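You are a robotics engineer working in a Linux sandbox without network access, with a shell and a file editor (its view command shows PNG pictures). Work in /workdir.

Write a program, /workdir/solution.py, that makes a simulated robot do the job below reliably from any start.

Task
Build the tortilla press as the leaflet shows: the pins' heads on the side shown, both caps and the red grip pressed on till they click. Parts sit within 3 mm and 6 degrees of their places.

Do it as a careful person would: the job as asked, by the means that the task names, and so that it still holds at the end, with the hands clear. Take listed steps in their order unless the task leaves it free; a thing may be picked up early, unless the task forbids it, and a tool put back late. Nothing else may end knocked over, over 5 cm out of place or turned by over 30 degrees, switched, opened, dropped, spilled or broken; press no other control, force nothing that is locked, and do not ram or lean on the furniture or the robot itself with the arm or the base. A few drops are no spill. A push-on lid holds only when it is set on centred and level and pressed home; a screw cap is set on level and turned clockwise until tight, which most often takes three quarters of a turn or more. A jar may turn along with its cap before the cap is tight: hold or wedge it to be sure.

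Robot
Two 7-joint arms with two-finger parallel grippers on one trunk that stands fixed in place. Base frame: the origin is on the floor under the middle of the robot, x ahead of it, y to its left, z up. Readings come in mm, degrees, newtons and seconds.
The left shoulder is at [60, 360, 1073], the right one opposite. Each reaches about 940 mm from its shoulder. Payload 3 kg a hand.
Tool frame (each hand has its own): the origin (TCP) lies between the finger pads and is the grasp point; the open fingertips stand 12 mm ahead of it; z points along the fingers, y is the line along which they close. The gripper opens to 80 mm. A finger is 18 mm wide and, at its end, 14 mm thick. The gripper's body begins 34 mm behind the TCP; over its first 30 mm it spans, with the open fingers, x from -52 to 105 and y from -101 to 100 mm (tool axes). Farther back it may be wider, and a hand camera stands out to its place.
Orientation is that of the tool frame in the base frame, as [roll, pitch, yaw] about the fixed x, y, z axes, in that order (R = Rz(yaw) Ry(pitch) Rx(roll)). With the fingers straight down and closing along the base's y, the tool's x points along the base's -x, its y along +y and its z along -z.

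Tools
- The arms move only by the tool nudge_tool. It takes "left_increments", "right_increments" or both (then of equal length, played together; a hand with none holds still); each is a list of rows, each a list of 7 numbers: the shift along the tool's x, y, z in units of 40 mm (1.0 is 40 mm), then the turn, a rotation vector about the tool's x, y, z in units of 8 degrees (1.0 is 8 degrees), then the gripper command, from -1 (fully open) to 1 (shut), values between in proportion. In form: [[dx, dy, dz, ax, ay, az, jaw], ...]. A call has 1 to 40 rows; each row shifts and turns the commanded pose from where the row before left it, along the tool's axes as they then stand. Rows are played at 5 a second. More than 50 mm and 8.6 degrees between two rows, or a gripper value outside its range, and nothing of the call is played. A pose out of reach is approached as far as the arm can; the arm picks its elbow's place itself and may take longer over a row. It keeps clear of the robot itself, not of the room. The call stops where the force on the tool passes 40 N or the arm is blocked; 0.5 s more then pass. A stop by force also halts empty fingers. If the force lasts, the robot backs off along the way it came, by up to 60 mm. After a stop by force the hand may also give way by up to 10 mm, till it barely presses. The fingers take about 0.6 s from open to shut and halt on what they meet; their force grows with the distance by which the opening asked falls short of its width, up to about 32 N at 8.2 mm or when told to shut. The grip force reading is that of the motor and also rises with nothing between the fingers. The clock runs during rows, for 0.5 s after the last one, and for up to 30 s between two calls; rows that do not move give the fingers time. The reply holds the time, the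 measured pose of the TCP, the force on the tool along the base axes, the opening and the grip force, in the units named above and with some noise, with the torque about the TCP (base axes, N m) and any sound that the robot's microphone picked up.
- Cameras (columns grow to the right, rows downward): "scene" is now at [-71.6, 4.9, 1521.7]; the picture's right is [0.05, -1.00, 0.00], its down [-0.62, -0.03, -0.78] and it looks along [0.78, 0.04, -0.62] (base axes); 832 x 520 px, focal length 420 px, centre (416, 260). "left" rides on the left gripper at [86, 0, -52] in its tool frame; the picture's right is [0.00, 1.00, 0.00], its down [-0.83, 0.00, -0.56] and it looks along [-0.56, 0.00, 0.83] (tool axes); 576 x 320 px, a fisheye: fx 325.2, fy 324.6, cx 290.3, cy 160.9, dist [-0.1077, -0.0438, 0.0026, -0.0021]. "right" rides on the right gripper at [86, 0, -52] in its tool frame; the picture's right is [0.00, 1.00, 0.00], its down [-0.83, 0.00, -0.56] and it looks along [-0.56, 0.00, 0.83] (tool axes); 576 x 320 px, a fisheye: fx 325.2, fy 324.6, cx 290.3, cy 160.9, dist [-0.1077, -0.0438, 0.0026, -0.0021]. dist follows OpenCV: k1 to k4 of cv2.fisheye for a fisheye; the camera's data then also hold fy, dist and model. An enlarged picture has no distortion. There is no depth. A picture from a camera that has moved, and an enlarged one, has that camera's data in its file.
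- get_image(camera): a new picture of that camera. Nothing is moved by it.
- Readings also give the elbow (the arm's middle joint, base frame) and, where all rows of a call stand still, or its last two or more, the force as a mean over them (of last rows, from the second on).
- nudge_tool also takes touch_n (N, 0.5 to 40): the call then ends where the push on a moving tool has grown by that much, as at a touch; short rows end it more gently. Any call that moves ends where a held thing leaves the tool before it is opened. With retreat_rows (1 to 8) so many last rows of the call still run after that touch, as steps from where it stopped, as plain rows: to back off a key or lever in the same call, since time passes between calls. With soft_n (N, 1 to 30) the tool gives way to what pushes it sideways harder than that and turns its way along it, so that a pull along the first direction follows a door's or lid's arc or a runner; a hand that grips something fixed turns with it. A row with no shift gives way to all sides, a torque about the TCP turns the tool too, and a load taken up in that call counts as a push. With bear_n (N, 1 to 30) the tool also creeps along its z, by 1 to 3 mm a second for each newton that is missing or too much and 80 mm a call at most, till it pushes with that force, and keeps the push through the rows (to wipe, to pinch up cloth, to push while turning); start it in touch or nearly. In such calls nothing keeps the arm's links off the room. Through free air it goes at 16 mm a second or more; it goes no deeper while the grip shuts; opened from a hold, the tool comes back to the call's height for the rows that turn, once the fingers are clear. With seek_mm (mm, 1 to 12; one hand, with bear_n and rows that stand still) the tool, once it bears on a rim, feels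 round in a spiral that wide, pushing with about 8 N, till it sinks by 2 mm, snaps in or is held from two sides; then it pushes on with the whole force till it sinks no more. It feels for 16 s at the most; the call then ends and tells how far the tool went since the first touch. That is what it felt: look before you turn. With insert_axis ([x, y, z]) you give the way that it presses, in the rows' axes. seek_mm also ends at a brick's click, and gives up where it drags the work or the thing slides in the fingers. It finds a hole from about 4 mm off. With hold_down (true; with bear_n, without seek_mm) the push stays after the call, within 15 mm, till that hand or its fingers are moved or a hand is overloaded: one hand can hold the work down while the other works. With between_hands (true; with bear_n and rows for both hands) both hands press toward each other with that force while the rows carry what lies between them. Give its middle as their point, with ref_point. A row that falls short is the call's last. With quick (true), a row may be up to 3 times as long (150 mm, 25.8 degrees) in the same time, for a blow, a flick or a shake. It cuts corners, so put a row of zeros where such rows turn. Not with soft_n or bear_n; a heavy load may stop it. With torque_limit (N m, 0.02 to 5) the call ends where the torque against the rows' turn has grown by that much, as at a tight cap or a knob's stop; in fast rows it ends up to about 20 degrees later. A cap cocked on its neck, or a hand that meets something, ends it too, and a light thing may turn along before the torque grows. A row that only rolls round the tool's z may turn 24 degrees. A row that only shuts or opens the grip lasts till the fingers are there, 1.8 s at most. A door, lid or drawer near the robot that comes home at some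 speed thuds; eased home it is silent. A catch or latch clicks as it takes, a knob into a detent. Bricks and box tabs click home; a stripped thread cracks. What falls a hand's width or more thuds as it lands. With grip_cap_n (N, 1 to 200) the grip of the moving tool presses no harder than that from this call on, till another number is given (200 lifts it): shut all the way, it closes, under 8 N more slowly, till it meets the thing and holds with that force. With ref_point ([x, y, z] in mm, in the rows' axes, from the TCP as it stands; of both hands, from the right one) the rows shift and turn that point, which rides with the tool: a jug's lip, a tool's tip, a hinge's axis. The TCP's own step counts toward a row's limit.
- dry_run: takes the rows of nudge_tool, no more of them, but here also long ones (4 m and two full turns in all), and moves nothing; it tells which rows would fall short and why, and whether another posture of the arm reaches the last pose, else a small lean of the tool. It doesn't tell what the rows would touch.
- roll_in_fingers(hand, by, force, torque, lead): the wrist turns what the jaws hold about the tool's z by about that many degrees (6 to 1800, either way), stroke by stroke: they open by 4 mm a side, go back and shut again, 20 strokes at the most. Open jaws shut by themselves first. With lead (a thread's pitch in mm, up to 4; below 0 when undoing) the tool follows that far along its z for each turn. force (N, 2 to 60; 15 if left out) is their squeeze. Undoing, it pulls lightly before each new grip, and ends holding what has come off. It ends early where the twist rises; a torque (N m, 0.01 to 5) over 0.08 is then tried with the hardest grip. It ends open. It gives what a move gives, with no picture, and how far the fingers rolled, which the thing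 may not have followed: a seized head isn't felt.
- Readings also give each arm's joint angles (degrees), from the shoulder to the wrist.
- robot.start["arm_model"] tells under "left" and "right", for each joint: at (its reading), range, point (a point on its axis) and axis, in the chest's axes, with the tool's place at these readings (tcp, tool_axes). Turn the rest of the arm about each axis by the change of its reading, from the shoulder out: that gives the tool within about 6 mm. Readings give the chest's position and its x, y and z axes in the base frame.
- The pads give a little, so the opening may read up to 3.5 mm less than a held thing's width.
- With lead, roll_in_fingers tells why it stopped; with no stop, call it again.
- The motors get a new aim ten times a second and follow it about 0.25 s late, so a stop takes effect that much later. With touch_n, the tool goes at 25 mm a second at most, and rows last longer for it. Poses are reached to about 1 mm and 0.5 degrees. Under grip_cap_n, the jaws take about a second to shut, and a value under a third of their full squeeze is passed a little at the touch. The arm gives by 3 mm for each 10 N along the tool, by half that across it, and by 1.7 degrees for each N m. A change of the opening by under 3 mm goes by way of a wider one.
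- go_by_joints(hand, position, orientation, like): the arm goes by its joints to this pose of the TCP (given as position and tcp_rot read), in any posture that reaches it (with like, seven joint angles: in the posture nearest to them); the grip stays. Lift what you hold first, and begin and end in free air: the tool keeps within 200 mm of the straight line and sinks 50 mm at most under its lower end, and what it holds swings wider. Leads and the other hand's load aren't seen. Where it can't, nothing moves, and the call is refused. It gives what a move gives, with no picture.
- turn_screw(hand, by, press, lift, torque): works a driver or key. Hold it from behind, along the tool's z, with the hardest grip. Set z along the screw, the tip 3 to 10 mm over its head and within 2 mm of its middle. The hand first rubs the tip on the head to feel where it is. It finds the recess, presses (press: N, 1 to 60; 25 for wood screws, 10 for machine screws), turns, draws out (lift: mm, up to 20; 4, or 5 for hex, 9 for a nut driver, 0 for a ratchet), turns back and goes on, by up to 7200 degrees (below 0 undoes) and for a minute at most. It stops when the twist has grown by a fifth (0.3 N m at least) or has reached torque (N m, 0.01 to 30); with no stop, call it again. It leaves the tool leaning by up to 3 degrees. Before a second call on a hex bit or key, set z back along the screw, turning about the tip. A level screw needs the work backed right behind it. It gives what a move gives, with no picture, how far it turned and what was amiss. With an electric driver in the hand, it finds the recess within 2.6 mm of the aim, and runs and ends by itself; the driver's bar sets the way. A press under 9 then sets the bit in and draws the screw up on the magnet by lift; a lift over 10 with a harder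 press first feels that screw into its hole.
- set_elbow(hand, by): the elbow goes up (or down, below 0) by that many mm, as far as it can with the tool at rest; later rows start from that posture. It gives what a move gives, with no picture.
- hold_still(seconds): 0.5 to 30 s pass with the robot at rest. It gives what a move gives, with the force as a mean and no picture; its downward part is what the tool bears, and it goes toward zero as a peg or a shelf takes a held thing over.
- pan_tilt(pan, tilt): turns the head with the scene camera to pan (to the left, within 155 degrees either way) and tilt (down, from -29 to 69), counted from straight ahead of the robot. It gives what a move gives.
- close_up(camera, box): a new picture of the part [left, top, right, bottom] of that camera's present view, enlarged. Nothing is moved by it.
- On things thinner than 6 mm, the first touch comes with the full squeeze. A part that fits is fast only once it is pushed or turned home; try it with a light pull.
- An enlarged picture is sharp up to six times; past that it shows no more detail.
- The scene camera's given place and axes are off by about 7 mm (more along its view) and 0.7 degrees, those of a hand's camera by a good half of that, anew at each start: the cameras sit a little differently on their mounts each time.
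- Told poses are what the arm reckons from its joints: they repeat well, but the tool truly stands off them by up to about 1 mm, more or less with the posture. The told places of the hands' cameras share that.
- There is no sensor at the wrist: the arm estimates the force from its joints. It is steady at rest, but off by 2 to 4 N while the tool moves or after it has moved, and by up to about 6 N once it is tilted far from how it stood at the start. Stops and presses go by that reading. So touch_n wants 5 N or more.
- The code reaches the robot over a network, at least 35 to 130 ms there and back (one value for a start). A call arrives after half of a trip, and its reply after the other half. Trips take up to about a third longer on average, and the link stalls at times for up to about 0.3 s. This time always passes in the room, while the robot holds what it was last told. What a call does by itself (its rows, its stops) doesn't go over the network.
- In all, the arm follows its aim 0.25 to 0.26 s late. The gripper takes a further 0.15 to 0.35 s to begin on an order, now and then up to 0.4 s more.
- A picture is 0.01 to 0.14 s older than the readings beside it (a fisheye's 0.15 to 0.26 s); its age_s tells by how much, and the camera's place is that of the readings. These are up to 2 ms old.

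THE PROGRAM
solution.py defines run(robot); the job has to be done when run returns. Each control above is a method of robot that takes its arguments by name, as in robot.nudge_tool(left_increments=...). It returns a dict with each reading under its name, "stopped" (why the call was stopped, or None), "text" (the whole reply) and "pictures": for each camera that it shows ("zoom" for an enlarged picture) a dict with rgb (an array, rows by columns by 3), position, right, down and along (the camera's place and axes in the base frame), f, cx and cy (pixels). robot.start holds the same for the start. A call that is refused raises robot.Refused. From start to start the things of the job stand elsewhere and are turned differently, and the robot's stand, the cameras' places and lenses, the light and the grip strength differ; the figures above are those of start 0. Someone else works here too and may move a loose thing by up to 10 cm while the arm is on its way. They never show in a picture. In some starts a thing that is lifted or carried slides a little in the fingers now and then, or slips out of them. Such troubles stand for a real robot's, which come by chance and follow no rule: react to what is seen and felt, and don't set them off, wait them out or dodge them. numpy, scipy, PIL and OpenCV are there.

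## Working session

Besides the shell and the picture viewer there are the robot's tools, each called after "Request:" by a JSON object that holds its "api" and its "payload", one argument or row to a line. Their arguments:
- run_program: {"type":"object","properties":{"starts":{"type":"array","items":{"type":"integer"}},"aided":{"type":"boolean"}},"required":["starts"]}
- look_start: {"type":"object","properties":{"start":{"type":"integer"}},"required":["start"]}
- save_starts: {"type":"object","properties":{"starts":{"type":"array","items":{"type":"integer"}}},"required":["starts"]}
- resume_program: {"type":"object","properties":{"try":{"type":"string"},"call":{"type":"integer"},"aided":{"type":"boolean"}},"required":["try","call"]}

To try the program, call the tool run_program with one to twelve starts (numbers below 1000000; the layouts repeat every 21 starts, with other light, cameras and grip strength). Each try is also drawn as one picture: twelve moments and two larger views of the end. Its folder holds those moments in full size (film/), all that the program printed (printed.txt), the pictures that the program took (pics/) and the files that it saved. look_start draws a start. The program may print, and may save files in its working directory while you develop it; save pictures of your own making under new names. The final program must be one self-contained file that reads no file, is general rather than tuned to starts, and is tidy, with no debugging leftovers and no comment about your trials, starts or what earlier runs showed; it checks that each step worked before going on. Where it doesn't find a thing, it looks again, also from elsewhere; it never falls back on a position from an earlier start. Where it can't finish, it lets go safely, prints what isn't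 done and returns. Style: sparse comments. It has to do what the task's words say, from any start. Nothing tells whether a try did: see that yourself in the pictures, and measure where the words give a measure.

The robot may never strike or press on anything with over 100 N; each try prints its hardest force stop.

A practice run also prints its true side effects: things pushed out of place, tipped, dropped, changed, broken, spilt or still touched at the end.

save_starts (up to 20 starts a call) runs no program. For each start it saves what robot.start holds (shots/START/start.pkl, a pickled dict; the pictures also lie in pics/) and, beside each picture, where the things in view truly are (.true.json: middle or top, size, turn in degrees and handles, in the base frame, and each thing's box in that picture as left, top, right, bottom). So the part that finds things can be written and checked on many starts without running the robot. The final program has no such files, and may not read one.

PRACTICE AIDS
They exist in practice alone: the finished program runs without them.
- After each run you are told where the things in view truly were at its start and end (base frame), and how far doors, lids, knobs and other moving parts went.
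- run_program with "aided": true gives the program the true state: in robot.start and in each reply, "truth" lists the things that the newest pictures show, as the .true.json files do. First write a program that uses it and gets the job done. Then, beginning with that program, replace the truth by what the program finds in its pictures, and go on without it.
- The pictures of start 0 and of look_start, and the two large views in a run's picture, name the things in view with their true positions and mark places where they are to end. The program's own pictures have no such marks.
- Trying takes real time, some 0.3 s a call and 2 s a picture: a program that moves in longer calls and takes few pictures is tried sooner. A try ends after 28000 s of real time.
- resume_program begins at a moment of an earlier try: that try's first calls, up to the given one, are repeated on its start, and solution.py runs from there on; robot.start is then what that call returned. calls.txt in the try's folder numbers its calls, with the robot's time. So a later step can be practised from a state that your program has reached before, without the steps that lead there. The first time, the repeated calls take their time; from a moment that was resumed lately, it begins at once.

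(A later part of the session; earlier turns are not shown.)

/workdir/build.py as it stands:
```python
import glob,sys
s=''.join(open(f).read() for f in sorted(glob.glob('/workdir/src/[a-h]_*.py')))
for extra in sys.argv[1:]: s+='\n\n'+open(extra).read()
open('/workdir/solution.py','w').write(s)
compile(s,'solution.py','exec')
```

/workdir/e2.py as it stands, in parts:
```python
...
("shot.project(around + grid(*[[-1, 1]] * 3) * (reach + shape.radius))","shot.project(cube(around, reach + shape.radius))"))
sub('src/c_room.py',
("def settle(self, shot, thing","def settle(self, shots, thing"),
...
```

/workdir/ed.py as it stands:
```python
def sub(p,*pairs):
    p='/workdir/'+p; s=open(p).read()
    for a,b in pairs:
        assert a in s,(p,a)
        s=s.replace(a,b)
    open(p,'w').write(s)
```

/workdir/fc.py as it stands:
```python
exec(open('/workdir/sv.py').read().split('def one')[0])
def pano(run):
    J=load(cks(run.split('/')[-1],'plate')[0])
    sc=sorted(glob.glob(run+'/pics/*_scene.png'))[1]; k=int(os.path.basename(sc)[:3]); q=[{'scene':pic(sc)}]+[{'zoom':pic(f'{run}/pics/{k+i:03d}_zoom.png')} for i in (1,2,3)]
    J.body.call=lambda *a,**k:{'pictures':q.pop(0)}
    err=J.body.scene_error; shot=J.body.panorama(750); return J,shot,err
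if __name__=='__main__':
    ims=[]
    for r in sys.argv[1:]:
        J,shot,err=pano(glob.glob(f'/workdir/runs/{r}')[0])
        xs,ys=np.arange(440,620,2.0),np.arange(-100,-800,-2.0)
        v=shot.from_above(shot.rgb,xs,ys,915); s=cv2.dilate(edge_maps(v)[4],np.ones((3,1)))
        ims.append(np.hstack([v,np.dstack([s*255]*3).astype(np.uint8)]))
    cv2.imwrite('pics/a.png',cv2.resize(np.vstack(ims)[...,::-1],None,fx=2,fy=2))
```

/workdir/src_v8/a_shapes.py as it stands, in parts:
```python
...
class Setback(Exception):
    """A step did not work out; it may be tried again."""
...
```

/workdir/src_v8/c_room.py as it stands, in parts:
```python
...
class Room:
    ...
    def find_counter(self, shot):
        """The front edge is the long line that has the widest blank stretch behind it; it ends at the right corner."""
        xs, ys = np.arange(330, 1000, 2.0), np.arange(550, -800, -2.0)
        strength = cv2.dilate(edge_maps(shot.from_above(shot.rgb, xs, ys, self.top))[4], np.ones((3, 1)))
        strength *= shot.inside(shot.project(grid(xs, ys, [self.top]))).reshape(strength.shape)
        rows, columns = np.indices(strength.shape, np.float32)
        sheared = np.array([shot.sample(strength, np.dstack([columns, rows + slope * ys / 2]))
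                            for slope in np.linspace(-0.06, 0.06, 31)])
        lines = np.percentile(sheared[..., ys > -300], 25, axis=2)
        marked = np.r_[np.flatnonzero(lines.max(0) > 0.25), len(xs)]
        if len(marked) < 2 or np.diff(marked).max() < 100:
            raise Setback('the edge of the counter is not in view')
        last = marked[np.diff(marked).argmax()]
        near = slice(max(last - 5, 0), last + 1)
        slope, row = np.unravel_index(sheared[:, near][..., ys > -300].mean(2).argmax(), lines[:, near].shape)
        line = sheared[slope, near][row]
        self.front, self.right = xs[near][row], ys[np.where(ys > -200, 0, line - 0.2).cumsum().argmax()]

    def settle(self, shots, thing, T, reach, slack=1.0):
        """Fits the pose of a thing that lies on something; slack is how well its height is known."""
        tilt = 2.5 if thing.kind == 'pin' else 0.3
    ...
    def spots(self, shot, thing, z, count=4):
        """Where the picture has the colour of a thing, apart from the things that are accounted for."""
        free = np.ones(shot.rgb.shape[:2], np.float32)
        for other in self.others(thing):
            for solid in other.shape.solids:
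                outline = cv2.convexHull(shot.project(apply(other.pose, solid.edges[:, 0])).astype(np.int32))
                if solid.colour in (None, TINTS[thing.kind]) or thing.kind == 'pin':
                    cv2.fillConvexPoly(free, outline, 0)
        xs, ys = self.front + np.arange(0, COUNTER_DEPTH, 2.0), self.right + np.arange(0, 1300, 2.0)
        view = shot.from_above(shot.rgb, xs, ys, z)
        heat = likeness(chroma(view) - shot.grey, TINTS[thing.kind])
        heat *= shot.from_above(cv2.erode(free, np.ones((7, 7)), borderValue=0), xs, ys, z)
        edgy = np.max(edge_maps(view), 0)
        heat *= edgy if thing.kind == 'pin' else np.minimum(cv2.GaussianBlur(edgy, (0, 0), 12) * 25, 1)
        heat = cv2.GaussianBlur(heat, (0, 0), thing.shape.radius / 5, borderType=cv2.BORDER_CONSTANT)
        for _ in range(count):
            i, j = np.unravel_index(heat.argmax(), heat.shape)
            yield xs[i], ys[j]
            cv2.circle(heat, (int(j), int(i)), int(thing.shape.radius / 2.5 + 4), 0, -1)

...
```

```bash
cd /workdir && python3 - <<'E'
from ed import sub
sub('src/c_room.py',
("""        self.front, self.right = xs[near][row], ys[np.where(ys > -200, 0, line - 0.2).cumsum().argmax()]
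""","""        self.front, self.right = xs[near][row], ys[np.where(ys > -200, 0, line - 0.2).cumsum().argmax()]
        if self.right < ys[-1] + 80:
            raise Setback('the end of the counter is not in view')
"""),
("self.right + np.arange(0, 1300, 2.0)","np.arange(self.right, 900, 2.0)"))
E
cat fc2.py | head -30; sed -n 1,206p src/b_vision.py
```

```text
exec(open('/workdir/fc.py').read().split("if __name__=='__main__':\n    ims")[0])
def one(run):
    try:
        J,shot,err=pano(run); R=Room(); R.top=J.room.top; R.find_counter(shot); return f"{run[-11:]} {R.front-J.room.front:.0f} {R.right-J.room.right:.0f}"
    except Exception as e: return run[-11:]+' '+repr(e)[:30]
runs=sorted(sum([glob.glob(f'/workdir/runs/{p}_start*') for p in '021 022 029 032 034'.split()],[]))
print(' | '.join(r for r in Pool(2).map(one,runs) if not r.endswith(' 0 0')))


# ---------------------------------------------------------------- pictures

# Mean and spread of log(red / green) and log(green / blue), against the grey of the room.
COLOURS = {'brown': (0.37, 0.25, 0.10, 0.13), 'beech': (0.19, 0.32, 0.08, 0.11), 'teal': (-0.60, -0.02, 0.25, 0.12),
           'red': (0.88, 0.12, 0.25, 0.15), 'brass': (0.20, 0.80, 0.12, 0.28), 'steel': (0.01, 0.0, 0.08, 0.10)}


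def logs(rgb):
    return np.log(rgb.astype(np.float32) + 8)


def chroma(rgb):
    return -np.diff(logs(rgb), axis=-1)


def grey_of(rgb):
    tones = chroma(rgb[::3, ::3])[(rgb[::3, ::3].min(-1) > 50) & (rgb[::3, ::3].max(-1) < 245)]
    grey = np.median(tones, 0)
    for reach in (0.2, 0.1, 0.06):
        grey = np.median(tones[norm(tones - grey, axis=1) < reach], 0)
    return grey


def likeness(tones, colour):
    model = np.array(COLOURS[colour], np.float32)
    return np.exp(-0.5 * (((tones - model[:2]) / model[2:]) ** 2).sum(-1))


def edge_maps(rgb):
    """Edge strength from 0 to 1 for each of eight directions of the normal."""
    image = cv2.GaussianBlur(np.log(rgb.astype(np.float32) + 25), (0, 0), 0.7)
    gx, gy = (cv2.Sobel(image, cv2.CV_32F, *d, scale=1 / 8) for d in ((1, 0), (0, 1)))
    xx, xy, yy = (gx * gx).sum(-1), (gx * gy).sum(-1), (gy * gy).sum(-1)
    maps = []
    for a in np.arange(8) * np.pi / 8:
        across = np.cos(a) ** 2 * xx + np.sin(2 * a) * xy + np.sin(a) ** 2 * yy
        strength = np.maximum(across - 4 * (xx + yy - across), 0)
        maps.append((strength / (strength + 0.045 ** 2)).astype(np.float32))
    return maps


class Shot:
    """A picture without distortion, and the pose of its camera."""

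    def __init__(self, rgb, f, centre, pose, grey, screen=()):
        self.rgb, self.f, self.centre, self.pose, self.grey = rgb, f, np.array(centre), pose, grey
        self.screen = list(screen)
        self.size = np.array(rgb.shape[1::-1])
        self.smooth = cv2.GaussianBlur(rgb.astype(np.float32) / 100, (0, 0), 0.9)

    def project(self, points):
        q = (points - self.pose[:3, 3]) @ self.pose[:3, :3]
        return self.centre + self.f * q[..., :2] / np.maximum(q[..., 2:], 5)

    def inside(self, pixels, border=4):
        return ((pixels > border) & (pixels < self.size - 1 - border)).all(-1)

    def scale(self, points):
        return self.f / max(np.median((points - self.pose[:3, 3]) @ self.pose[:3, 2]), 20)

    def sample(self, image, pixels):
        return cv2.remap(image, pixels.astype(np.float32), None, cv2.INTER_LINEAR, borderMode=cv2.BORDER_REPLICATE)

    def from_above(self, image, xs, ys, z):
        return self.sample(image, self.project(grid(xs, ys, [z])).reshape(len(xs), len(ys), 2))

    def hidden(self, points, cover):
        rays, hit = unit(self.pose[:3, 3] - points), np.zeros(len(points), bool)
        for shape, T in cover:
            near = ~hit & (norm(np.cross(apply(T, shape.centre) - points, rays), axis=1) < shape.radius)
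            if near.any():
                p, r = apply(inv(T), points[near]), rays[near] @ T[:3, :3]
                hit[near] = np.any([s.blocks(p, r) for s in shape.solids], 0)
        return hit

    def edges(self, shape, T, cover=(), most=900):
        """The edge points of a shape that this picture should show, their normals in it, and their weights."""
        rays = unit(apply(inv(T), self.pose[:3, 3]) - shape.points)
        a, b = (shape.face1 * rays).sum(1), (shape.face2 * rays).sum(1)
        outline = (a > 0) != (b > 0)
        shown = outline | ((shape.sharp | shape.drawn) & (np.minimum(a, b) > 0.12))
        index = np.flatnonzero(shown & self.inside(self.project(apply(T, shape.points))))
        sizes = np.bincount(shape.feature[index])
        # Small features get more than their share of the points: they tell one end from the other.
        share = 1.3 * most / np.sqrt(sizes[shape.feature[index]]) / max(np.sqrt(sizes).sum(), 1)
        index = index[np.diff(np.cumsum(np.minimum(share, 1)).astype(int), prepend=0) > 0]
        if len(shape.skin):
            index = index[~self.hidden(apply(T, shape.points[index]), [(shape, T), *self.screen, *cover])]
        points = apply(T, shape.points[index])
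        along = unit(self.project(points + 0.01 * shape.tangents[index] @ T[:3, :3].T) - self.project(points))
        return shape.points[index], along[:, ::-1] * [1, -1], np.where(outline | shape.drawn, 1, 0.4)[index]

    def steps(self, pixels, normals, reach):
        """Offsets and heights of the five strongest changes along each normal."""
        k = np.arange(-reach - 2, reach + 3)
        line = pixels[:, None] + k[:, None] * normals[:, None]
        sideways = (normals[:, ::-1] * [1, -1])[:, None]
        profile = np.mean([self.sample(self.smooth, line + o * sideways) for o in (-2, -1, 0, 1, 2)], 0)
        change = norm(profile[:, 2:] - profile[:, :-2], axis=-1)
        a, b, c = change[:, :-2], change[:, 1:-1], change[:, 2:]
        heights = np.where((b > a) & (b >= c), b, 0)
        offsets = k[2:-2] + 0.5 * (a - c) / np.minimum(a - 2 * b + c, -1e-6)
        best = np.argsort(-heights, 1)[:, :5]
        return np.take_along_axis(offsets, best, 1), np.take_along_axis(heights, best, 1)


class Matcher:
    """Scores many poses of a shape against the edges and colours in a part of a picture."""

    def __init__(self, shot, shape, around, reach, step):
        self.shot, self.shape = shot, shape
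        pixels = shot.project(cube(around, reach + shape.radius))
        self.origin = np.clip(pixels.min(0), 0, shot.size - 16).astype(int)
        end = np.clip(pixels.max(0), self.origin + 16, shot.size).astype(int)
        crop = shot.rgb[self.origin[1]:end[1], self.origin[0]:end[0]]
        zoom = min(1, 2.2 / (step * shot.scale(around[None])))
        self.size = np.maximum(np.round((end - self.origin) * zoom), 8).astype(int)
        self.zoom = self.size / (end - self.origin)
        small = cv2.resize(crop, tuple(map(int, self.size)), interpolation=cv2.INTER_AREA)
        maps = [(m + cv2.dilate(m, np.ones((3, 3)))) / 2 for m in edge_maps(small)]
        maps += [likeness(chroma(small) - shot.grey, colour) for colour in shape.inner]
        self.maps = np.pad(maps, ((0, 0), (1, 1), (1, 1)), constant_values=0.25)

    def lookup(self, layers, points, shifts):
        R, shot = self.shot.pose[:3, :3], self.shot
        q = ((points - shot.pose[:3, 3]) @ R).astype(np.float32) + (shifts @ R).astype(np.float32)[:, None]
        scale = shot.f / np.maximum(q[..., 2], 5)
        u, v = (np.clip((q[..., i] * scale + shot.centre[i] - self.origin[i] + 0.5) * self.zoom[i] + 1,
                        0, self.size[i] + 1).astype(int) for i in (0, 1))
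        return self.maps[layers, v, u]

    def scores(self, T, shifts, cover=()):
        shot, shape = self.shot, self.shape
        points, normals, weights = shot.edges(shape, T, cover, 160)
        if len(points) < 12:
            return np.zeros(len(shifts))
        layers = np.round(np.arctan2(normals[:, 1], normals[:, 0]) * 8 / np.pi).astype(int) % 8
        score = self.lookup(layers, apply(T, points), shifts) @ weights / weights.sum()
        tints = []
        for layer, (colour, cloud) in enumerate(shape.inner.items(), 8):
            rays = unit(apply(inv(T), shot.pose[:3, 3]) - cloud)
            covered = np.any([s.blocks(cloud, rays) & (s.colour != colour) for s in shape.solids], 0)
            cloud = apply(T, cloud[~covered])
            cloud = cloud[~shot.hidden(cloud, shot.screen + list(cover)) & shot.inside(shot.project(cloud))]
            if len(cloud) > 5:
                tints.append(self.lookup(layer, thinned(cloud, 30), shifts).mean(1))
        return score * (0.4 + 0.6 * np.minimum(np.mean(tints, 0) / 0.6, 1)) if tints else score


def search(shot, shape, guesses, shifts, step, cover=lambda T: (), keep=3):
    """The best few distinct poses among the guesses, each tried at all shifts."""
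    matcher = Matcher(shot, shape, apply(guesses[0], shape.centre), abs(shifts).max(), step)
    found = []
    for T in guesses:
        scores = matcher.scores(T, shifts, cover(T))
        found.append((scores.max(), shifted(T, shifts[scores.argmax()])))
    best = []
    for score, T in sorted(found, key=lambda f: -f[0]):
        if len(best) < keep and all(np.max(np.divide(apart(T, B), (4 * step, 20))) > 1 for _, B in best):
            best.append((score, T))
    return best


def fit(shots, shape, T, sigmas, reach, axes=np.eye(3), prior=None, pivot=None, cover=lambda T: ()):
    """Pulls a pose onto the edges in the pictures; gives it with the share of its edges that are found.

    sigmas tell how far it may shift along and turn about the axes from the prior pose.
    """
    prior = T if prior is None else prior
    pivot = prior[:3, 3] if pivot is None else pivot
    both = np.kron(np.eye(2), axes)
    stiffness = both @ np.diag(np.array(sigmas, float) ** -2) @ both.T
    scales = [shot.scale(apply(T, shape.corners)) for shot in shots]
    for width in np.geomspace(max(reach, 0.8 / max(scales)), 0.8 / max(scales), 6):
        seen = []
        for shot, scale in zip(shots, scales):
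            points, normals, weights = shot.edges(shape, T, cover(T))
            if len(points) >= 12:
                pixels, blur = shot.project(apply(T, points)), max(0.8, width * scale)
                steps = shot.steps(pixels, normals, int(np.clip(2.5 * blur, 3, 60)))
                seen.append((shot, points, normals, weights, pixels, blur, max(1.3, 0.3 * scale), *steps))
        if not seen:
            return T, 0
        for _ in range(3):
            carried = T @ inv(prior)
            hub = apply(carried, pivot)
            H, g, shares = stiffness.copy(), -stiffness @ np.r_[hub - pivot, turn_of(carried)], []
            for shot, points, normals, weights, pixels, blur, tolerance, offsets, heights in seen:
                world, R = apply(T, points), shot.pose[:3, :3]
                now = shot.project(world)
                errors = offsets - ((now - pixels) * normals).sum(1)[:, None]
                merits = np.clip(heights / 0.2, 0, 1) * (heights > 0.03) * np.exp(-0.5 * (errors / blur) ** 2)
                error, merit = errors[np.arange(len(now)), merits.argmax(1)], merits.max(1)
                slope = np.c_[normals * shot.f, -((now - shot.centre) * normals).sum(1)] @ R.T
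                slope /= ((world - shot.pose[:3, 3]) @ R[:, 2])[:, None]
                J = np.c_[slope, np.radians(np.cross(world - hub, slope))]
                w = 0.3 * merit * weights / blur ** 2
                H, g = H + J.T @ (J * w[:, None]), g + J.T @ (w * error)
                hits = (np.clip(heights / 0.1, 0, 1) * (heights > 0.03) * (abs(errors) < tolerance)).max(1)
                shares.append((np.average(hits, weights=weights), min(weights.sum(), 60)))
            move = np.linalg.solve(H, g)
            T = shifted(turned(T, move[3:], hub), move[:3])
    found, counts = np.transpose(shares)
    return T, np.average(found, weights=counts)
```

```bash
cd /workdir && printf '\n\n' > dev.cfg && python3 build.py dev.py && python3 fc2.py
```

```text
021_start29 0 338 | 029_start56 0 346 | 034_start73 0 340
```

Request:
{"api": "run_program", "payload": {
  "starts": [78,79,80,81,82,84,85,86,87,88,89,90],
  "aided": true
}}

```text
start 78: the program ran to its end; ended at 603 s after 313 calls; force stops 0; side effects: none; picture: runs/039_start78/film.png
truly, at the start (base frame, mm): press base middle [755.0, 22.0, 970.0], turned 5.0 degrees; top plate middle [644.0, 267.0, 940.0], turned -69.0 degrees; pressure block middle [664.0, 503.0, 930.0], turned -172.0 degrees; press lever middle [759.0, -127.0, 926.0], turned 179.0 degrees; pivot pin middle [720.0, -308.0, 930.0], turned 102.0 degrees; pivot pin middle [775.0, -296.0, 930.0], turned 102.0 degrees; lever grip middle [617.0, -197.0, 929.0], turned 165.0 degrees; pin cap middle [621.0, -260.0, 924.0], turned -35.0 degrees; pin cap middle [573.0, -279.0, 924.0], turned -6.0 degrees; pin rest middle [750.0, -315.0, 923.0], turned -78.0 degrees; tortilla press leaflet middle [885.0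, 365.0, 1048.0], turned -89.0 degrees
truly, at the end (base frame, mm): press base middle [651.0, 60.0, 970.0], turned -2.0 degrees; top plate middle [633.0, 61.0, 973.0], turned -2.0 degrees; pressure block middle [705.0, 58.0, 983.0], turned 177.0 degrees; press lever middle [641.0, 61.0, 1009.0], turned -7.0 degrees; pivot pin middle [756.0, 54.0, 1008.0], turned -2.0 degrees; pivot pin middle [542.0, 61.0, 977.0], turned -2.0 degrees; lever grip middle [499.0, 65.0, 1009.0], turned 30.0 degrees; pin cap middle [544.0, 107.0, 977.0], turned -2.0 degrees; pin cap middle [758.0, 101.0, 1008.0], turned -2.0 degrees
truly, parts that move: wrap drawer slides from 0 (shut) to 357 (open) mm: 0 at the start, 0 to 0 on the way, 0 at the end; baking tool drawer slides from 0 (shut) to 357 (open) mm: 0 at the start, 0 to 0 on the way, 0 at the end
rees from its place.
The low cap is 0.9 mm and 0.9 degrees from its place.
The block is 0.8 mm and 1.5 degrees from its place.
The lever is 0.7 mm and 0.5 degrees from its place.
The high pin is 1.8 mm and 1.5 degrees from its place.
The high cap is 0.3 mm and 0.5 degrees from its place.
The grip is 1.3 mm and 0.7 degrees from its place.
[312 597s] free_hands
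The press is built.
.......................................................................................................................................................................................................
.......................................................................................................................................................................................................
.......................................................................................................................................................................................................
.......................................................................................................................................................................................................
.......................................................................................................................................................................................................
.......................................................................................................................................................................................................
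.......................................................................................................................................................................................................
.......................................................................................................................................................................................................
.......................................................................................................................................................................................................
.......................................................................................................................................................................................................

[313 603s] END 8 ['17 the plate is not where it was'] pp 0.4 lp 0.4 lc 0.7 bb 0.3 ll 1.0 hp 0.6 hc 1.1 gg 0.3 cpu 37

start 79: the program ran to its end; ended at 615 s after 306 calls; force stops 0; side effects: none; picture: runs/039_start79/film.png
truly, at the start (base frame, mm): press base middle [841.0, -30.0, 970.0], turned 2.0 degrees; top plate middle [615.0, 301.0, 940.0], turned -50.0 degrees; pressure block middle [554.0, 102.0, 930.0], turned -108.0 degrees; press lever middle [769.0, -169.0, 926.0], turned 178.0 degrees; pivot pin middle [790.0, -332.0, 930.0], turned 92.0 degrees; pivot pin middle [846.0, -331.0, 930.0], turned 92.0 degrees; lever grip middle [708.0, -234.0, 929.0], turned -167.0 degrees; pin cap middle [585.0, -290.0, 924.0], turned -28.0 degrees; pin cap middle [635.0, -344.0, 924.0], turned 16.0 degrees
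truly, at the end (base frame, mm): press base middle [645.0, -26.0, 970.0], turned 0.0 degrees; top plate middle [627.0, -25.0, 973.0], turned 0.0 degrees; pressure block middle [698.0, -25.0, 983.0], turned 0.0 degrees; press lever middle [635.0, -25.0, 1009.0], turned 1.0 degrees; pivot pin middle [750.0, -28.0, 1008.0], turned 0.0 degrees; pivot pin middle [536.0, -29.0, 977.0], turned -180.0 degrees; lever grip middle [493.0, -25.0, 1009.0], turned 84.0 degrees; pin cap middle [750.0, 18.0, 1008.0], turned 0.0 degrees; pin cap middle [535.0, 17.0, 977.0], turned 0.0 degrees
truly, parts that move: wrap drawer slides from 0 (shut) to 357 (open) mm: 0 at the start, 0 to 0 on the way, 0 at the end; baking tool drawer slides from 0 (shut) to 357 (open) mm: 0 at the start, 0 to 0 on the way, 0 at the end
grees from its place.
The low cap is 0.5 mm and 1.1 degrees from its place.
The block is 0.8 mm and 0.1 degrees from its place.
The lever is 1.5 mm and 0.1 degrees from its place.
The high pin is 0.9 mm and 0.6 degrees from its place.
The high cap is 0.7 mm and 0.3 degrees from its place.
The grip is 1.4 mm and 0.5 degrees from its place.
[305 609s] free_hands
The press is built.
.......................................................................................................................................................................................................
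.......................................................................................................................................................................................................
.......................................................................................................................................................................................................
.......................................................................................................................................................................................................
.......................................................................................................................................................................................................
.......................................................................................................................................................................................................
.......................................................................................................................................................................................................
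.......................................................................................................................................................................................................
.......................................................................................................................................................................................................
.......................................................................................................................................................................................................

[306 614s] END 8 ['15 the base is not where it was'] pp 1.2 lp 1.1 lc 0.6 bb 0.9 ll 1.4 hp 0.2 hc 0.6 gg 2.4 cpu 46

start 80: the program ran to its end; ended at 710 s after 367 calls; force stops 0; side effects: none; picture: runs/039_start80/film.png
truly, at the start (base frame, mm): press base middle [811.0, 135.0, 970.0], turned -2.0 degrees; top plate middle [616.0, 406.0, 940.0], turned -79.0 degrees; pressure block middle [708.0, 676.0, 930.0], turned -100.0 degrees; press lever middle [775.0, -26.0, 926.0], turned 176.0 degrees; pivot pin middle [803.0, -201.0, 930.0], turned 94.0 degrees; pivot pin middle [859.0, -197.0, 930.0], turned 94.0 degrees; lever grip middle [738.0, -112.0, 929.0], turned 166.0 degrees; pin cap middle [589.0, -54.0, 924.0], turned -25.0 degrees; pin cap middle [606.0, -107.0, 924.0], turned 18.0 degrees; pin rest middle [832.0, -212.0, 923.0], turned -86.0 degrees; tortilla press leaflet middle [873.0, 486.0, 1048.0], turned -94.0 degrees
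truly, at the end (base frame, mm): press base middle [651.0, 165.0, 970.0], turned -1.0 degrees; top plate middle [634.0, 165.0, 973.0], turned -1.0 degrees; pressure block middle [705.0, 164.0, 983.0], turned -3.0 degrees; press lever middle [641.0, 165.0, 1009.0], turned -3.0 degrees; pivot pin middle [542.0, 163.0, 977.0], turned -1.0 degrees; pivot pin middle [757.0, 159.0, 1008.0], turned -1.0 degrees; lever grip middle [499.0, 167.0, 1009.0], turned 52.0 degrees; pin cap middle [542.0, 210.0, 977.0], turned -1.0 degrees; pin cap middle [757.0, 206.0, 1008.0], turned -1.0 degrees; fridge door middle [351.0, -719.0, 1262.0], turned to 0.0 degrees (shut 0.0, open 112.0)
truly, parts that move: fridge door turns from 0 (shut) to 112 (open) degrees: 0 at the start, 0 to 0 on the way, 0 at the end; wrap drawer slides from 0 (shut) to 357 (open) mm: 0 at the start, 0 to 0 on the way, 0 at the end; baking tool drawer slides from 0 (shut) to 357 (open) mm: 0 at the start, 0 to 0 on the way, 0 at the end
grees from its place.
The low cap is 2.1 mm and 2.2 degrees from its place.
The block is 0.3 mm and 1.8 degrees from its place.
The lever is 1.2 mm and 0.2 degrees from its place.
The high pin is 0.7 mm and 0.8 degrees from its place.
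The high cap is 0.7 mm and 0.5 degrees from its place.
The grip is 0.4 mm and 0.4 degrees from its place.
[366 705s] free_hands
The press is built.
.......................................................................................................................................................................................................
.......................................................................................................................................................................................................
.......................................................................................................................................................................................................
.......................................................................................................................................................................................................
.......................................................................................................................................................................................................
.......................................................................................................................................................................................................
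.......................................................................................................................................................................................................
.......................................................................................................................................................................................................
.......................................................................................................................................................................................................
.......................................................................................................................................................................................................

[367 710s] END 8 ['113 the pin is not where it was'] pp 0.9 lp 0.9 lc 0.7 bb 0.2 ll 0.8 hp 1.4 hc 0.8 gg 0.7 cpu 53

start 81: the program ran to its end; ended at 778 s after 425 calls; force stops 0; side effects: none; picture: runs/039_start81/film.png
truly, at the start (base frame, mm): press base middle [808.0, -21.0, 970.0], turned -6.0 degrees; top plate middle [650.0, 270.0, 940.0], turned 169.0 degrees; pressure block middle [704.0, 480.0, 930.0], turned -26.0 degrees; press lever middle [728.0, -166.0, 926.0], turned 177.0 degrees; pivot pin middle [719.0, -369.0, 930.0], turned 127.0 degrees; pivot pin middle [763.0, -335.0, 930.0], turned 127.0 degrees; lever grip middle [595.0, -254.0, 929.0], turned -178.0 degrees; pin cap middle [611.0, -298.0, 924.0], turned -18.0 degrees; pin cap middle [629.0, -417.0, 924.0], turned -10.0 degrees; tortilla press leaflet middle [879.0, 310.0, 1048.0], turned -90.0 degrees
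truly, at the end (base frame, mm): press base middle [639.0, 8.0, 970.0], turned -7.0 degrees; top plate middle [622.0, 11.0, 973.0], turned -8.0 degrees; pressure block middle [693.0, 1.0, 983.0], turned 172.0 degrees; press lever middle [630.0, 10.0, 1009.0], turned -9.0 degrees; pivot pin middle [744.0, -8.0, 1008.0], turned -7.0 degrees; pivot pin middle [531.0, 19.0, 977.0], turned -7.0 degrees; lever grip middle [489.0, 28.0, 1009.0], turned -75.0 degrees; pin cap middle [750.0, 38.0, 1008.0], turned -8.0 degrees; pin cap middle [537.0, 65.0, 977.0], turned -8.0 degrees
truly, parts that move: wrap drawer slides from 0 (shut) to 357 (open) mm: 0 at the start, 0 to 0 on the way, 0 at the end; baking tool drawer slides from 0 (shut) to 357 (open) mm: 0 at the start, 0 to 0 on the way, 0 at the end
 1.4 degrees from its place.
The block is 0.6 mm and 0.1 degrees from its place.
The lever is 0.8 mm and 0.3 degrees from its place.
The high pin is 1.3 mm and 0.2 degrees from its place.
The high cap is 0.8 mm and 0.3 degrees from its place.
The grip is 1.8 mm and 2.0 degrees from its place.
[424 772s] free_hands
The press is built.
.......................................................................................................................................................................................................
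.......................................................................................................................................................................................................
.......................................................................................................................................................................................................
.......................................................................................................................................................................................................
.......................................................................................................................................................................................................
.......................................................................................................................................................................................................
.......................................................................................................................................................................................................
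.......................................................................................................................................................................................................
.......................................................................................................................................................................................................
.......................................................................................................................................................................................................

[425 778s] END 8 ['218 the block is not where it was', '275 the lever has slipped out of the hand'] pp 1.1 lp 0.9 lc 1.0 bb 0.7 ll 1.8 hp 1.0 hc 1.2 gg 1.6 cpu 48

start 82: the program ran to its end; ended at 758 s after 406 calls; force stops 0; side effects: none; picture: runs/039_start82/film.png
truly, at the start (base frame, mm): press base middle [768.0, 24.0, 970.0], turned 3.0 degrees; top plate middle [643.0, 291.0, 940.0], turned -89.0 degrees; pressure block middle [641.0, 529.0, 930.0], turned -176.0 degrees; press lever middle [714.0, -117.0, 926.0], turned 175.0 degrees; pivot pin middle [830.0, -299.0, 930.0], turned 98.0 degrees; pivot pin middle [885.0, -291.0, 930.0], turned 98.0 degrees; lever grip middle [707.0, -221.0, 929.0], turned 155.0 degrees; pin cap middle [542.0, -250.0, 924.0], turned 34.0 degrees; pin cap middle [619.0, -282.0, 924.0], turned -12.0 degrees; tortilla press leaflet middle [857.0, 382.0, 1048.0], turned -88.0 degrees; pin rest middle [860.0, -308.0, 923.0], turned -82.0 degrees
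truly, at the end (base frame, mm): press base middle [649.0, 67.0, 970.0], turned -4.0 degrees; top plate middle [630.0, 69.0, 973.0], turned -4.0 degrees; pressure block middle [702.0, 64.0, 983.0], turned 176.0 degrees; press lever middle [639.0, 69.0, 1009.0], turned -4.0 degrees; pivot pin middle [539.0, 73.0, 977.0], turned -4.0 degrees; pivot pin middle [754.0, 57.0, 1008.0], turned -4.0 degrees; lever grip middle [497.0, 78.0, 1009.0], turned 5.0 degrees; pin cap middle [542.0, 119.0, 977.0], turned -4.0 degrees; pin cap middle [757.0, 103.0, 1008.0], turned -4.0 degrees
truly, parts that move: wrap drawer slides from 0 (shut) to 357 (open) mm: 0 at the start, 0 to 0 on the way, 0 at the end; baking tool drawer slides from 0 (shut) to 357 (open) mm: 0 at the start, 0 to 0 on the way, 0 at the end
ce.
The block is 0.6 mm and 0.4 degrees from its place.
The lever is 0.7 mm and 0.2 degrees from its place.
The high pin is 0.1 mm and 0.7 degrees from its place.
The high cap is 1.0 mm and 0.8 degrees from its place.
The grip is 1.1 mm and 0.7 degrees from its place.
[405 752s] free_hands
The press is built.
.......................................................................................................................................................................................................
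.......................................................................................................................................................................................................
.......................................................................................................................................................................................................
.......................................................................................................................................................................................................
.......................................................................................................................................................................................................
.......................................................................................................................................................................................................
.......................................................................................................................................................................................................
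.......................................................................................................................................................................................................
.......................................................................................................................................................................................................
.......................................................................................................................................................................................................

[406 758s] END 8 ['215 the lever is not where it was', '253 the pin is not where it was', '266 the pin is not where it was'] pp 1.4 lp 1.8 lc 1.5 bb 1.0 ll 1.5 hp 0.4 hc 0.3 gg 0.6 cpu 60

start 84: the program ran to its end; ended at 738 s after 391 calls; force stops 0; side effects: none; picture: runs/039_start84/film.png
truly, at the start (base frame, mm): press base middle [703.0, -32.0, 970.0], turned 178.0 degrees; top plate middle [627.0, 227.0, 940.0], turned -2.0 degrees; pressure block middle [667.0, 412.0, 930.0], turned 157.0 degrees; press lever middle [718.0, -171.0, 926.0], turned -174.0 degrees; pivot pin middle [788.0, -319.0, 930.0], turned 62.0 degrees; pivot pin middle [838.0, -345.0, 930.0], turned 62.0 degrees; lever grip middle [742.0, -232.0, 929.0], turned -178.0 degrees; pin cap middle [580.0, -319.0, 924.0], turned -16.0 degrees; pin cap middle [551.0, -361.0, 924.0], turned 18.0 degrees; pin rest middle [807.0, -344.0, 923.0], turned -118.0 degrees
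truly, at the end (base frame, mm): press base middle [641.0, 24.0, 970.0], turned 2.0 degrees; top plate middle [623.0, 23.0, 973.0], turned 2.0 degrees; pressure block middle [694.0, 26.0, 983.0], turned 2.0 degrees; press lever middle [631.0, 24.0, 1009.0], turned 0.0 degrees; pivot pin middle [746.0, 24.0, 1008.0], turned 2.0 degrees; pivot pin middle [532.0, 17.0, 977.0], turned 2.0 degrees; lever grip middle [489.0, 18.0, 1009.0], turned -75.0 degrees; pin cap middle [745.0, 71.0, 1008.0], turned 2.0 degrees; pin cap middle [531.0, 63.0, 977.0], turned 2.0 degrees
truly, parts that move: wrap drawer slides from 0 (shut) to 357 (open) mm: 0 at the start, 0 to 0 on the way, 0 at the end; baking tool drawer slides from 0 (shut) to 357 (open) mm: 0 at the start, 0 to 0 on the way, 0 at the end
om its place.
The low cap is 2.3 mm and 0.5 degrees from its place.
The block is 0.7 mm and 2.2 degrees from its place.
The lever is 0.9 mm and 0.2 degrees from its place.
The high pin is 0.5 mm and 0.8 degrees from its place.
The high cap is 3.0 mm and 0.4 degrees from its place.
The grip is 0.7 mm and 1.0 degrees from its place.
[390 732s] free_hands
The press is built.
.......................................................................................................................................................................................................
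.......................................................................................................................................................................................................
.......................................................................................................................................................................................................
.......................................................................................................................................................................................................
.......................................................................................................................................................................................................
.......................................................................................................................................................................................................
.......................................................................................................................................................................................................
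.......................................................................................................................................................................................................
.......................................................................................................................................................................................................
.......................................................................................................................................................................................................

[391 738s] END 8 ['153 the cap has slipped out of the hand'] pp 0.4 lp 0.2 lc 1.0 bb 0.8 ll 0.9 hp 0.6 hc 0.4 gg 0.8 cpu 54

start 85: the program ran to its end; ended at 631 s after 320 calls; force stops 0; side effects: none; picture: runs/039_start85/film.png
truly, at the start (base frame, mm): press base middle [746.0, -76.0, 970.0], turned 4.0 degrees; top plate middle [650.0, 199.0, 940.0], turned 79.0 degrees; pressure block middle [659.0, 390.0, 930.0], turned -19.0 degrees; press lever middle [735.0, -205.0, 926.0], turned -179.0 degrees; pivot pin middle [820.0, -382.0, 930.0], turned 93.0 degrees; pivot pin middle [876.0, -379.0, 930.0], turned 93.0 degrees; lever grip middle [593.0, -302.0, 929.0], turned 179.0 degrees; pin cap middle [725.0, -276.0, 924.0], turned 31.0 degrees; pin cap middle [655.0, -422.0, 924.0], turned 27.0 degrees; tortilla press leaflet middle [870.0, 278.0, 1048.0], turned -91.0 degrees
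truly, at the end (base frame, mm): press base middle [645.0, -29.0, 970.0], turned -1.0 degrees; top plate middle [627.0, -29.0, 973.0], turned -2.0 degrees; pressure block middle [698.0, -31.0, 983.0], turned 178.0 degrees; press lever middle [635.0, -29.0, 1009.0], turned -2.0 degrees; pivot pin middle [536.0, -30.0, 977.0], turned -1.0 degrees; pivot pin middle [750.0, -35.0, 1008.0], turned -1.0 degrees; lever grip middle [493.0, -25.0, 1009.0], turned 22.0 degrees; pin cap middle [751.0, 12.0, 1008.0], turned -2.0 degrees; pin cap middle [536.0, 17.0, 977.0], turned -1.0 degrees
truly, parts that move: wrap drawer slides from 0 (shut) to 357 (open) mm: 0 at the start, 0 to 0 on the way, 0 at the end; baking tool drawer slides from 0 (shut) to 357 (open) mm: 0 at the start, 0 to 0 on the way, 0 at the end

The low pin is 0.6 mm and 1.0 degrees from its place.
The low cap is 0.6 mm and 1.2 degrees from its place.
The block is 0.8 mm and 0.6 degrees from its place.
The lever is 0.4 mm and 0.4 degrees from its place.
The high pin is 0.2 mm and 0.5 degrees from its place.
The high cap is 2.1 mm and 0.4 degrees from its place.
The grip is 1.4 mm and 1.1 degrees from its place.
[319 626s] free_hands
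The press is built.
.......................................................................................................................................................................................................
.......................................................................................................................................................................................................
.......................................................................................................................................................................................................
.......................................................................................................................................................................................................
.......................................................................................................................................................................................................
.......................................................................................................................................................................................................
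.......................................................................................................................................................................................................
.......................................................................................................................................................................................................
.......................................................................................................................................................................................................
.......................................................................................................................................................................................................

[320 631s] END 8 [] pp 0.5 lp 0.7 lc 1.0 bb 1.0 ll 0.8 hp 0.4 hc 0.2 gg 0.3 cpu 45

start 86: the program ran to its end; ended at 781 s after 388 calls; force stops 0; side effects: none; picture: runs/039_start86/film.png
truly, at the start (base frame, mm): press base middle [725.0, 70.0, 970.0], turned 173.0 degrees; top plate middle [674.0, 335.0, 940.0], turned -94.0 degrees; pressure block middle [544.0, 447.0, 930.0], turned -178.0 degrees; press lever middle [727.0, -71.0, 926.0], turned 180.0 degrees; pivot pin middle [838.0, -155.0, 930.0], turned 83.0 degrees; pivot pin middle [893.0, -162.0, 930.0], turned 83.0 degrees; lever grip middle [710.0, -132.0, 929.0], turned -164.0 degrees; pin cap middle [684.0, -242.0, 924.0], turned -15.0 degrees; pin cap middle [535.0, -163.0, 924.0], turned -6.0 degrees; tortilla press leaflet middle [879.0, 410.0, 1048.0], turned -90.0 degrees; pin rest middle [864.0, -172.0, 923.0], turned -97.0 degrees
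truly, at the end (base frame, mm): press base middle [646.0, 109.0, 970.0], turned 0.0 degrees; top plate middle [629.0, 109.0, 973.0], turned 0.0 degrees; pressure block middle [700.0, 108.0, 983.0], turned -1.0 degrees; press lever middle [636.0, 109.0, 1009.0], turned 2.0 degrees; pivot pin middle [537.0, 106.0, 977.0], turned 0.0 degrees; pivot pin middle [752.0, 106.0, 1008.0], turned 0.0 degrees; lever grip middle [494.0, 107.0, 1009.0], turned -75.0 degrees; pin cap middle [752.0, 153.0, 1008.0], turned 0.0 degrees; pin cap middle [537.0, 152.0, 977.0], turned 0.0 degrees
truly, parts that move: wrap drawer slides from 0 (shut) to 357 (open) mm: 0 at the start, 0 to 0 on the way, 0 at the end; baking tool drawer slides from 0 (shut) to 357 (open) mm: 0 at the start, 0 to 0 on the way, 0 at the end
rees from its place.
The block is 0.3 mm and 1.4 degrees from its place.
The lever is 0.9 mm and 0.5 degrees from its place.
The high pin is 1.3 mm and 0.4 degrees from its place.
The high cap is 0.5 mm and 0.7 degrees from its place.
The grip is 0.9 mm and 1.0 degrees from its place.
[387 775s] free_hands
The press is built.
.......................................................................................................................................................................................................
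.......................................................................................................................................................................................................
.......................................................................................................................................................................................................
.......................................................................................................................................................................................................
.......................................................................................................................................................................................................
.......................................................................................................................................................................................................
.......................................................................................................................................................................................................
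.......................................................................................................................................................................................................
.......................................................................................................................................................................................................
.......................................................................................................................................................................................................

[388 781s] END 8 ['151 the block has slipped out of the hand', '209 the lever has slipped out of the hand'] pp 0.9 lp 0.9 lc 0.6 bb 1.4 ll 0.8 hp 1.1 hc 1.2 gg 0.9 cpu 76

start 87: the program ran to its end; ended at 665 s after 307 calls; force stops 0; side effects: none; picture: runs/039_start87/film.png
truly, at the start (base frame, mm): press base middle [797.0, 83.0, 970.0], turned 2.0 degrees; top plate middle [619.0, 351.0, 940.0], turned 76.0 degrees; pressure block middle [634.0, 540.0, 930.0], turned 178.0 degrees; press lever middle [726.0, -62.0, 926.0], turned 171.0 degrees; pivot pin middle [833.0, -253.0, 930.0], turned 114.0 degrees; pivot pin middle [884.0, -231.0, 930.0], turned 114.0 degrees; lever grip middle [751.0, -163.0, 929.0], turned 175.0 degrees; pin cap middle [609.0, -130.0, 924.0], turned 4.0 degrees; pin cap middle [623.0, -309.0, 924.0], turned -26.0 degrees
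truly, at the end (base frame, mm): press base middle [658.0, 123.0, 970.0], turned -4.0 degrees; top plate middle [640.0, 124.0, 973.0], turned -4.0 degrees; pressure block middle [711.0, 119.0, 983.0], turned -4.0 degrees; press lever middle [648.0, 124.0, 1009.0], turned 1.0 degrees; pivot pin middle [548.0, 127.0, 977.0], turned -3.0 degrees; pivot pin middle [763.0, 113.0, 1008.0], turned -4.0 degrees; lever grip middle [506.0, 132.0, 1009.0], turned -81.0 degrees; pin cap middle [551.0, 173.0, 977.0], turned -3.0 degrees; pin cap middle [766.0, 159.0, 1008.0], turned -4.0 degrees
truly, parts that move: wrap drawer slides from 0 (shut) to 357 (open) mm: 0 at the start, 0 to 0 on the way, 0 at the end; baking tool drawer slides from 0 (shut) to 357 (open) mm: 0 at the start, 0 to 0 on the way, 0 at the end

The low pin is 0.4 mm and 0.7 degrees from its place.
The low cap is 0.8 mm and 0.6 degrees from its place.
The block is 0.4 mm and 0.5 degrees from its place.
The lever is 1.1 mm and 0.3 degrees from its place.
The high pin is 1.2 mm and 1.4 degrees from its place.
The high cap is 0.9 mm and 0.2 degrees from its place.
The grip is 0.5 mm and 0.9 degrees from its place.
[306 658s] free_hands
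The press is built.
.......................................................................................................................................................................................................
.......................................................................................................................................................................................................
.......................................................................................................................................................................................................
.......................................................................................................................................................................................................
.......................................................................................................................................................................................................
.......................................................................................................................................................................................................
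.......................................................................................................................................................................................................
.......................................................................................................................................................................................................
.......................................................................................................................................................................................................
.......................................................................................................................................................................................................

[307 664s] END 8 [] pp 0.1 lp 1.1 lc 0.5 bb 1.1 ll 0.9 hp 0.9 hc 1.5 gg 0.2 cpu 47

start 88: the program ran to its end; ended at 648 s after 344 calls; force stops 0; side effects: none; picture: runs/039_start88/film.png
truly, at the start (base frame, mm): press base middle [829.0, 72.0, 970.0], turned -3.0 degrees; top plate middle [694.0, 302.0, 940.0], turned -82.0 degrees; pressure block middle [630.0, 529.0, 930.0], turned -74.0 degrees; press lever middle [770.0, -76.0, 926.0], turned 177.0 degrees; pivot pin middle [760.0, -205.0, 930.0], turned 101.0 degrees; pivot pin middle [815.0, -194.0, 930.0], turned 101.0 degrees; lever grip middle [649.0, -138.0, 929.0], turned -174.0 degrees; pin cap middle [628.0, -231.0, 924.0], turned 0.0 degrees; pin cap middle [626.0, -295.0, 924.0], turned -34.0 degrees; pin rest middle [790.0, -213.0, 923.0], turned -79.0 degrees; tortilla press leaflet middle [909.0, 425.0, 1048.0], turned -91.0 degrees
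truly, at the end (base frame, mm): press base middle [705.0, 105.0, 970.0], turned -4.0 degrees; top plate middle [687.0, 107.0, 973.0], turned -4.0 degrees; pressure block middle [759.0, 102.0, 983.0], turned 176.0 degrees; press lever middle [695.0, 107.0, 1009.0], turned -4.0 degrees; pivot pin middle [810.0, 95.0, 1008.0], turned -4.0 degrees; pivot pin middle [595.0, 110.0, 977.0], turned -4.0 degrees; lever grip middle [553.0, 117.0, 1009.0], turned -9.0 degrees; pin cap middle [598.0, 156.0, 977.0], turned -4.0 degrees; pin cap middle [813.0, 142.0, 1008.0], turned -4.0 degrees
truly, parts that move: wrap drawer slides from 0 (shut) to 357 (open) mm: 0 at the start, 0 to 0 on the way, 0 at the end; baking tool drawer slides from 0 (shut) to 357 (open) mm: 0 at the start, 0 to 0 on the way, 0 at the end

The low pin is 0.7 mm and 1.2 degrees from its place.
The low cap is 3.1 mm and 1.2 degrees from its place.
The block is 1.0 mm and 1.2 degrees from its place.
The lever is 0.6 mm and 0.1 degrees from its place.
The high pin is 1.2 mm and 0.9 degrees from its place.
The high cap is 0.8 mm and 0.2 degrees from its place.
The grip is 1.4 mm and 1.0 degrees from its place.
[343 642s] free_hands
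The press is built.
.......................................................................................................................................................................................................
.......................................................................................................................................................................................................
.......................................................................................................................................................................................................
.......................................................................................................................................................................................................
.......................................................................................................................................................................................................
.......................................................................................................................................................................................................
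.......................................................................................................................................................................................................
.......................................................................................................................................................................................................
.......................................................................................................................................................................................................
.......................................................................................................................................................................................................

[344 648s] END 8 [] pp 0.7 lp 0.9 lc 1.3 bb 1.0 ll 1.4 hp 0.7 hc 1.1 gg 1.0 cpu 41

start 89: the program ran to its end; ended at 566 s after 289 calls; force stops 0; side effects: none; picture: runs/039_start89/film.png
truly, at the start (base frame, mm): press base middle [752.0, 78.0, 970.0], turned 1.0 degrees; top plate middle [645.0, 376.0, 940.0], turned -92.0 degrees; pressure block middle [645.0, 601.0, 930.0], turned -135.0 degrees; press lever middle [754.0, -52.0, 926.0], turned 179.0 degrees; pivot pin middle [811.0, -146.0, 930.0], turned 50.0 degrees; pivot pin middle [854.0, -182.0, 930.0], turned 50.0 degrees; lever grip middle [584.0, -158.0, 929.0], turned 171.0 degrees; pin cap middle [540.0, -86.0, 924.0], turned -16.0 degrees; pin cap middle [609.0, -309.0, 924.0], turned -29.0 degrees; pin rest middle [824.0, -174.0, 923.0], turned -130.0 degrees; tortilla press leaflet middle [861.0, 392.0, 1048.0], turned -89.0 degrees
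truly, at the end (base frame, mm): press base middle [646.0, 91.0, 970.0], turned 0.0 degrees; top plate middle [629.0, 91.0, 973.0], turned 0.0 degrees; pressure block middle [700.0, 90.0, 983.0], turned -1.0 degrees; press lever middle [637.0, 91.0, 1009.0], turned -4.0 degrees; pivot pin middle [752.0, 88.0, 1008.0], turned 0.0 degrees; pivot pin middle [537.0, 87.0, 977.0], turned 0.0 degrees; lever grip middle [495.0, 90.0, 1009.0], turned 5.0 degrees; pin cap middle [537.0, 134.0, 977.0], turned 0.0 degrees; pin cap middle [752.0, 135.0, 1008.0], turned 0.0 degrees
truly, parts that move: wrap drawer slides from 0 (shut) to 357 (open) mm: 0 at the start, 0 to 0 on the way, 0 at the end; baking tool drawer slides from 0 (shut) to 357 (open) mm: 0 at the start, 0 to 0 on the way, 0 at the end

The low pin is 0.5 mm and 1.2 degrees from its place.
The low cap is 0.2 mm and 2.2 degrees from its place.
The block is 0.4 mm and 1.3 degrees from its place.
The lever is 0.8 mm and 0.4 degrees from its place.
The high pin is 1.1 mm and 0.4 degrees from its place.
The high cap is 2.1 mm and 0.3 degrees from its place.
The grip is 0.6 mm and 0.9 degrees from its place.
[288 560s] free_hands
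The press is built.
.......................................................................................................................................................................................................
.......................................................................................................................................................................................................
.......................................................................................................................................................................................................
.......................................................................................................................................................................................................
.......................................................................................................................................................................................................
.......................................................................................................................................................................................................
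.......................................................................................................................................................................................................
.......................................................................................................................................................................................................
.......................................................................................................................................................................................................
.......................................................................................................................................................................................................

[289 566s] END 8 [] pp 0.9 lp 0.3 lc 0.5 bb 1.4 ll 1.8 hp 1.0 hc 1.1 gg 1.3 cpu 34

start 90: the program ran to its end; ended at 696 s after 327 calls; force stops 0; side effects: none; picture: runs/039_start90/film.png
truly, at the start (base frame, mm): press base middle [750.0, -76.0, 970.0], turned 172.0 degrees; top plate middle [652.0, 139.0, 940.0], turned -176.0 degrees; pressure block middle [588.0, 373.0, 930.0], turned -147.0 degrees; press lever middle [709.0, -210.0, 926.0], turned -180.0 degrees; pivot pin middle [778.0, -322.0, 930.0], turned 123.0 degrees; pivot pin middle [825.0, -292.0, 930.0], turned 123.0 degrees; lever grip middle [626.0, -275.0, 929.0], turned -171.0 degrees; pin cap middle [637.0, -330.0, 924.0], turned 17.0 degrees; pin cap middle [639.0, -389.0, 924.0], turned -29.0 degrees; tortilla press leaflet middle [879.0, 260.0, 1048.0], turned -90.0 degrees
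truly, at the end (base frame, mm): press base middle [645.0, 1.0, 970.0], turned 1.0 degrees; top plate middle [627.0, 1.0, 973.0], turned 1.0 degrees; pressure block middle [698.0, 2.0, 983.0], turned 0.0 degrees; press lever middle [635.0, 1.0, 1009.0], turned -3.0 degrees; pivot pin middle [750.0, -1.0, 1008.0], turned 1.0 degrees; pivot pin middle [536.0, -4.0, 977.0], turned 1.0 degrees; lever grip middle [493.0, -2.0, 1009.0], turned -44.0 degrees; pin cap middle [750.0, 46.0, 1008.0], turned 1.0 degrees; pin cap middle [535.0, 42.0, 977.0], turned -3.0 degrees
truly, parts that move: wrap drawer slides from 0 (shut) to 357 (open) mm: 0 at the start, 0 to 0 on the way, 0 at the end; baking tool drawer slides from 0 (shut) to 357 (open) mm: 0 at the start, 0 to 0 on the way, 0 at the end

The low pin is 1.1 mm and 0.4 degrees from its place.
The low cap is 1.2 mm and 2.1 degrees from its place.
The block is 0.6 mm and 1.2 degrees from its place.
The lever is 0.0 mm and 0.1 degrees from its place.
The high pin is 1.8 mm and 1.2 degrees from its place.
The high cap is 0.9 mm and 0.2 degrees from its place.
The grip is 0.8 mm and 0.9 degrees from its place.
[326 689s] free_hands
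The press is built.
.......................................................................................................................................................................................................
.......................................................................................................................................................................................................
.......................................................................................................................................................................................................
.......................................................................................................................................................................................................
.......................................................................................................................................................................................................
.......................................................................................................................................................................................................
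.......................................................................................................................................................................................................
.......................................................................................................................................................................................................
.......................................................................................................................................................................................................
.......................................................................................................................................................................................................

[327 696s] END 8 [] pp 0.3 lp 0.5 lc 1.2 bb 0.8 ll 0.8 hp 0.4 hc 0.4 gg 1.0 cpu 43
```

```bash
cd /workdir && ls runs/039_start78/pics | head -20; cat runs/039_start78/pics/*_zoom.json 2>/dev/null | head -c 600; echo; ls pics | head -50 | tr '\n' ' '; grep -l -i leaflet *.py | tr '\n' ' '
```

```text
000_left.json
000_left.png
000_right.json
000_right.png
000_scene.json
000_scene.png
003_zoom.json
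003_zoom.png
004_zoom.json
004_zoom.png
005_scene.json
005_scene.png
006_zoom.json
006_zoom.png
007_zoom.json
007_zoom.png
008_zoom.json
008_zoom.png
011_zoom.json
011_zoom.png
{"position": [344.6, 546.2, 1321.0], "right": [0.7676, 0.6409, -0.0019], "down": [0.5305, -0.6338, 0.5628], "along": [0.3595, -0.4331, -0.8266], "f": 296.7, "cx": 288.7, "cy": 290.0, "age_s": 0.199}{"position": [344.1, -341.6, 1321.0], "right": [-0.7644, 0.6447, 0.0007], "down": [0.5324, 0.6307, 0.5646], "along": [0.3636, 0.4319, -0.8254], "f": 296.7, "cx": 288.7, "cy": 290.0, "age_s": 0.173}{"position": [-70.6, 11.5, 1525.5], "right": [0.1219, -0.9925, 0.0], "down": [-0.5832, -0.0717, -0.8091], "along": [0.8031, 0.0987, -0.5876], "f": 1172.5, "cx": 1199.1, "cy": 312.0, "age_s": 0.041}{"positi
a.png b.png c.png mont0.png mont1.png a5.py dbg.py fake.py m3.py sol_keep.py solution.py sv.py t2.py t3.py w1.py 
```

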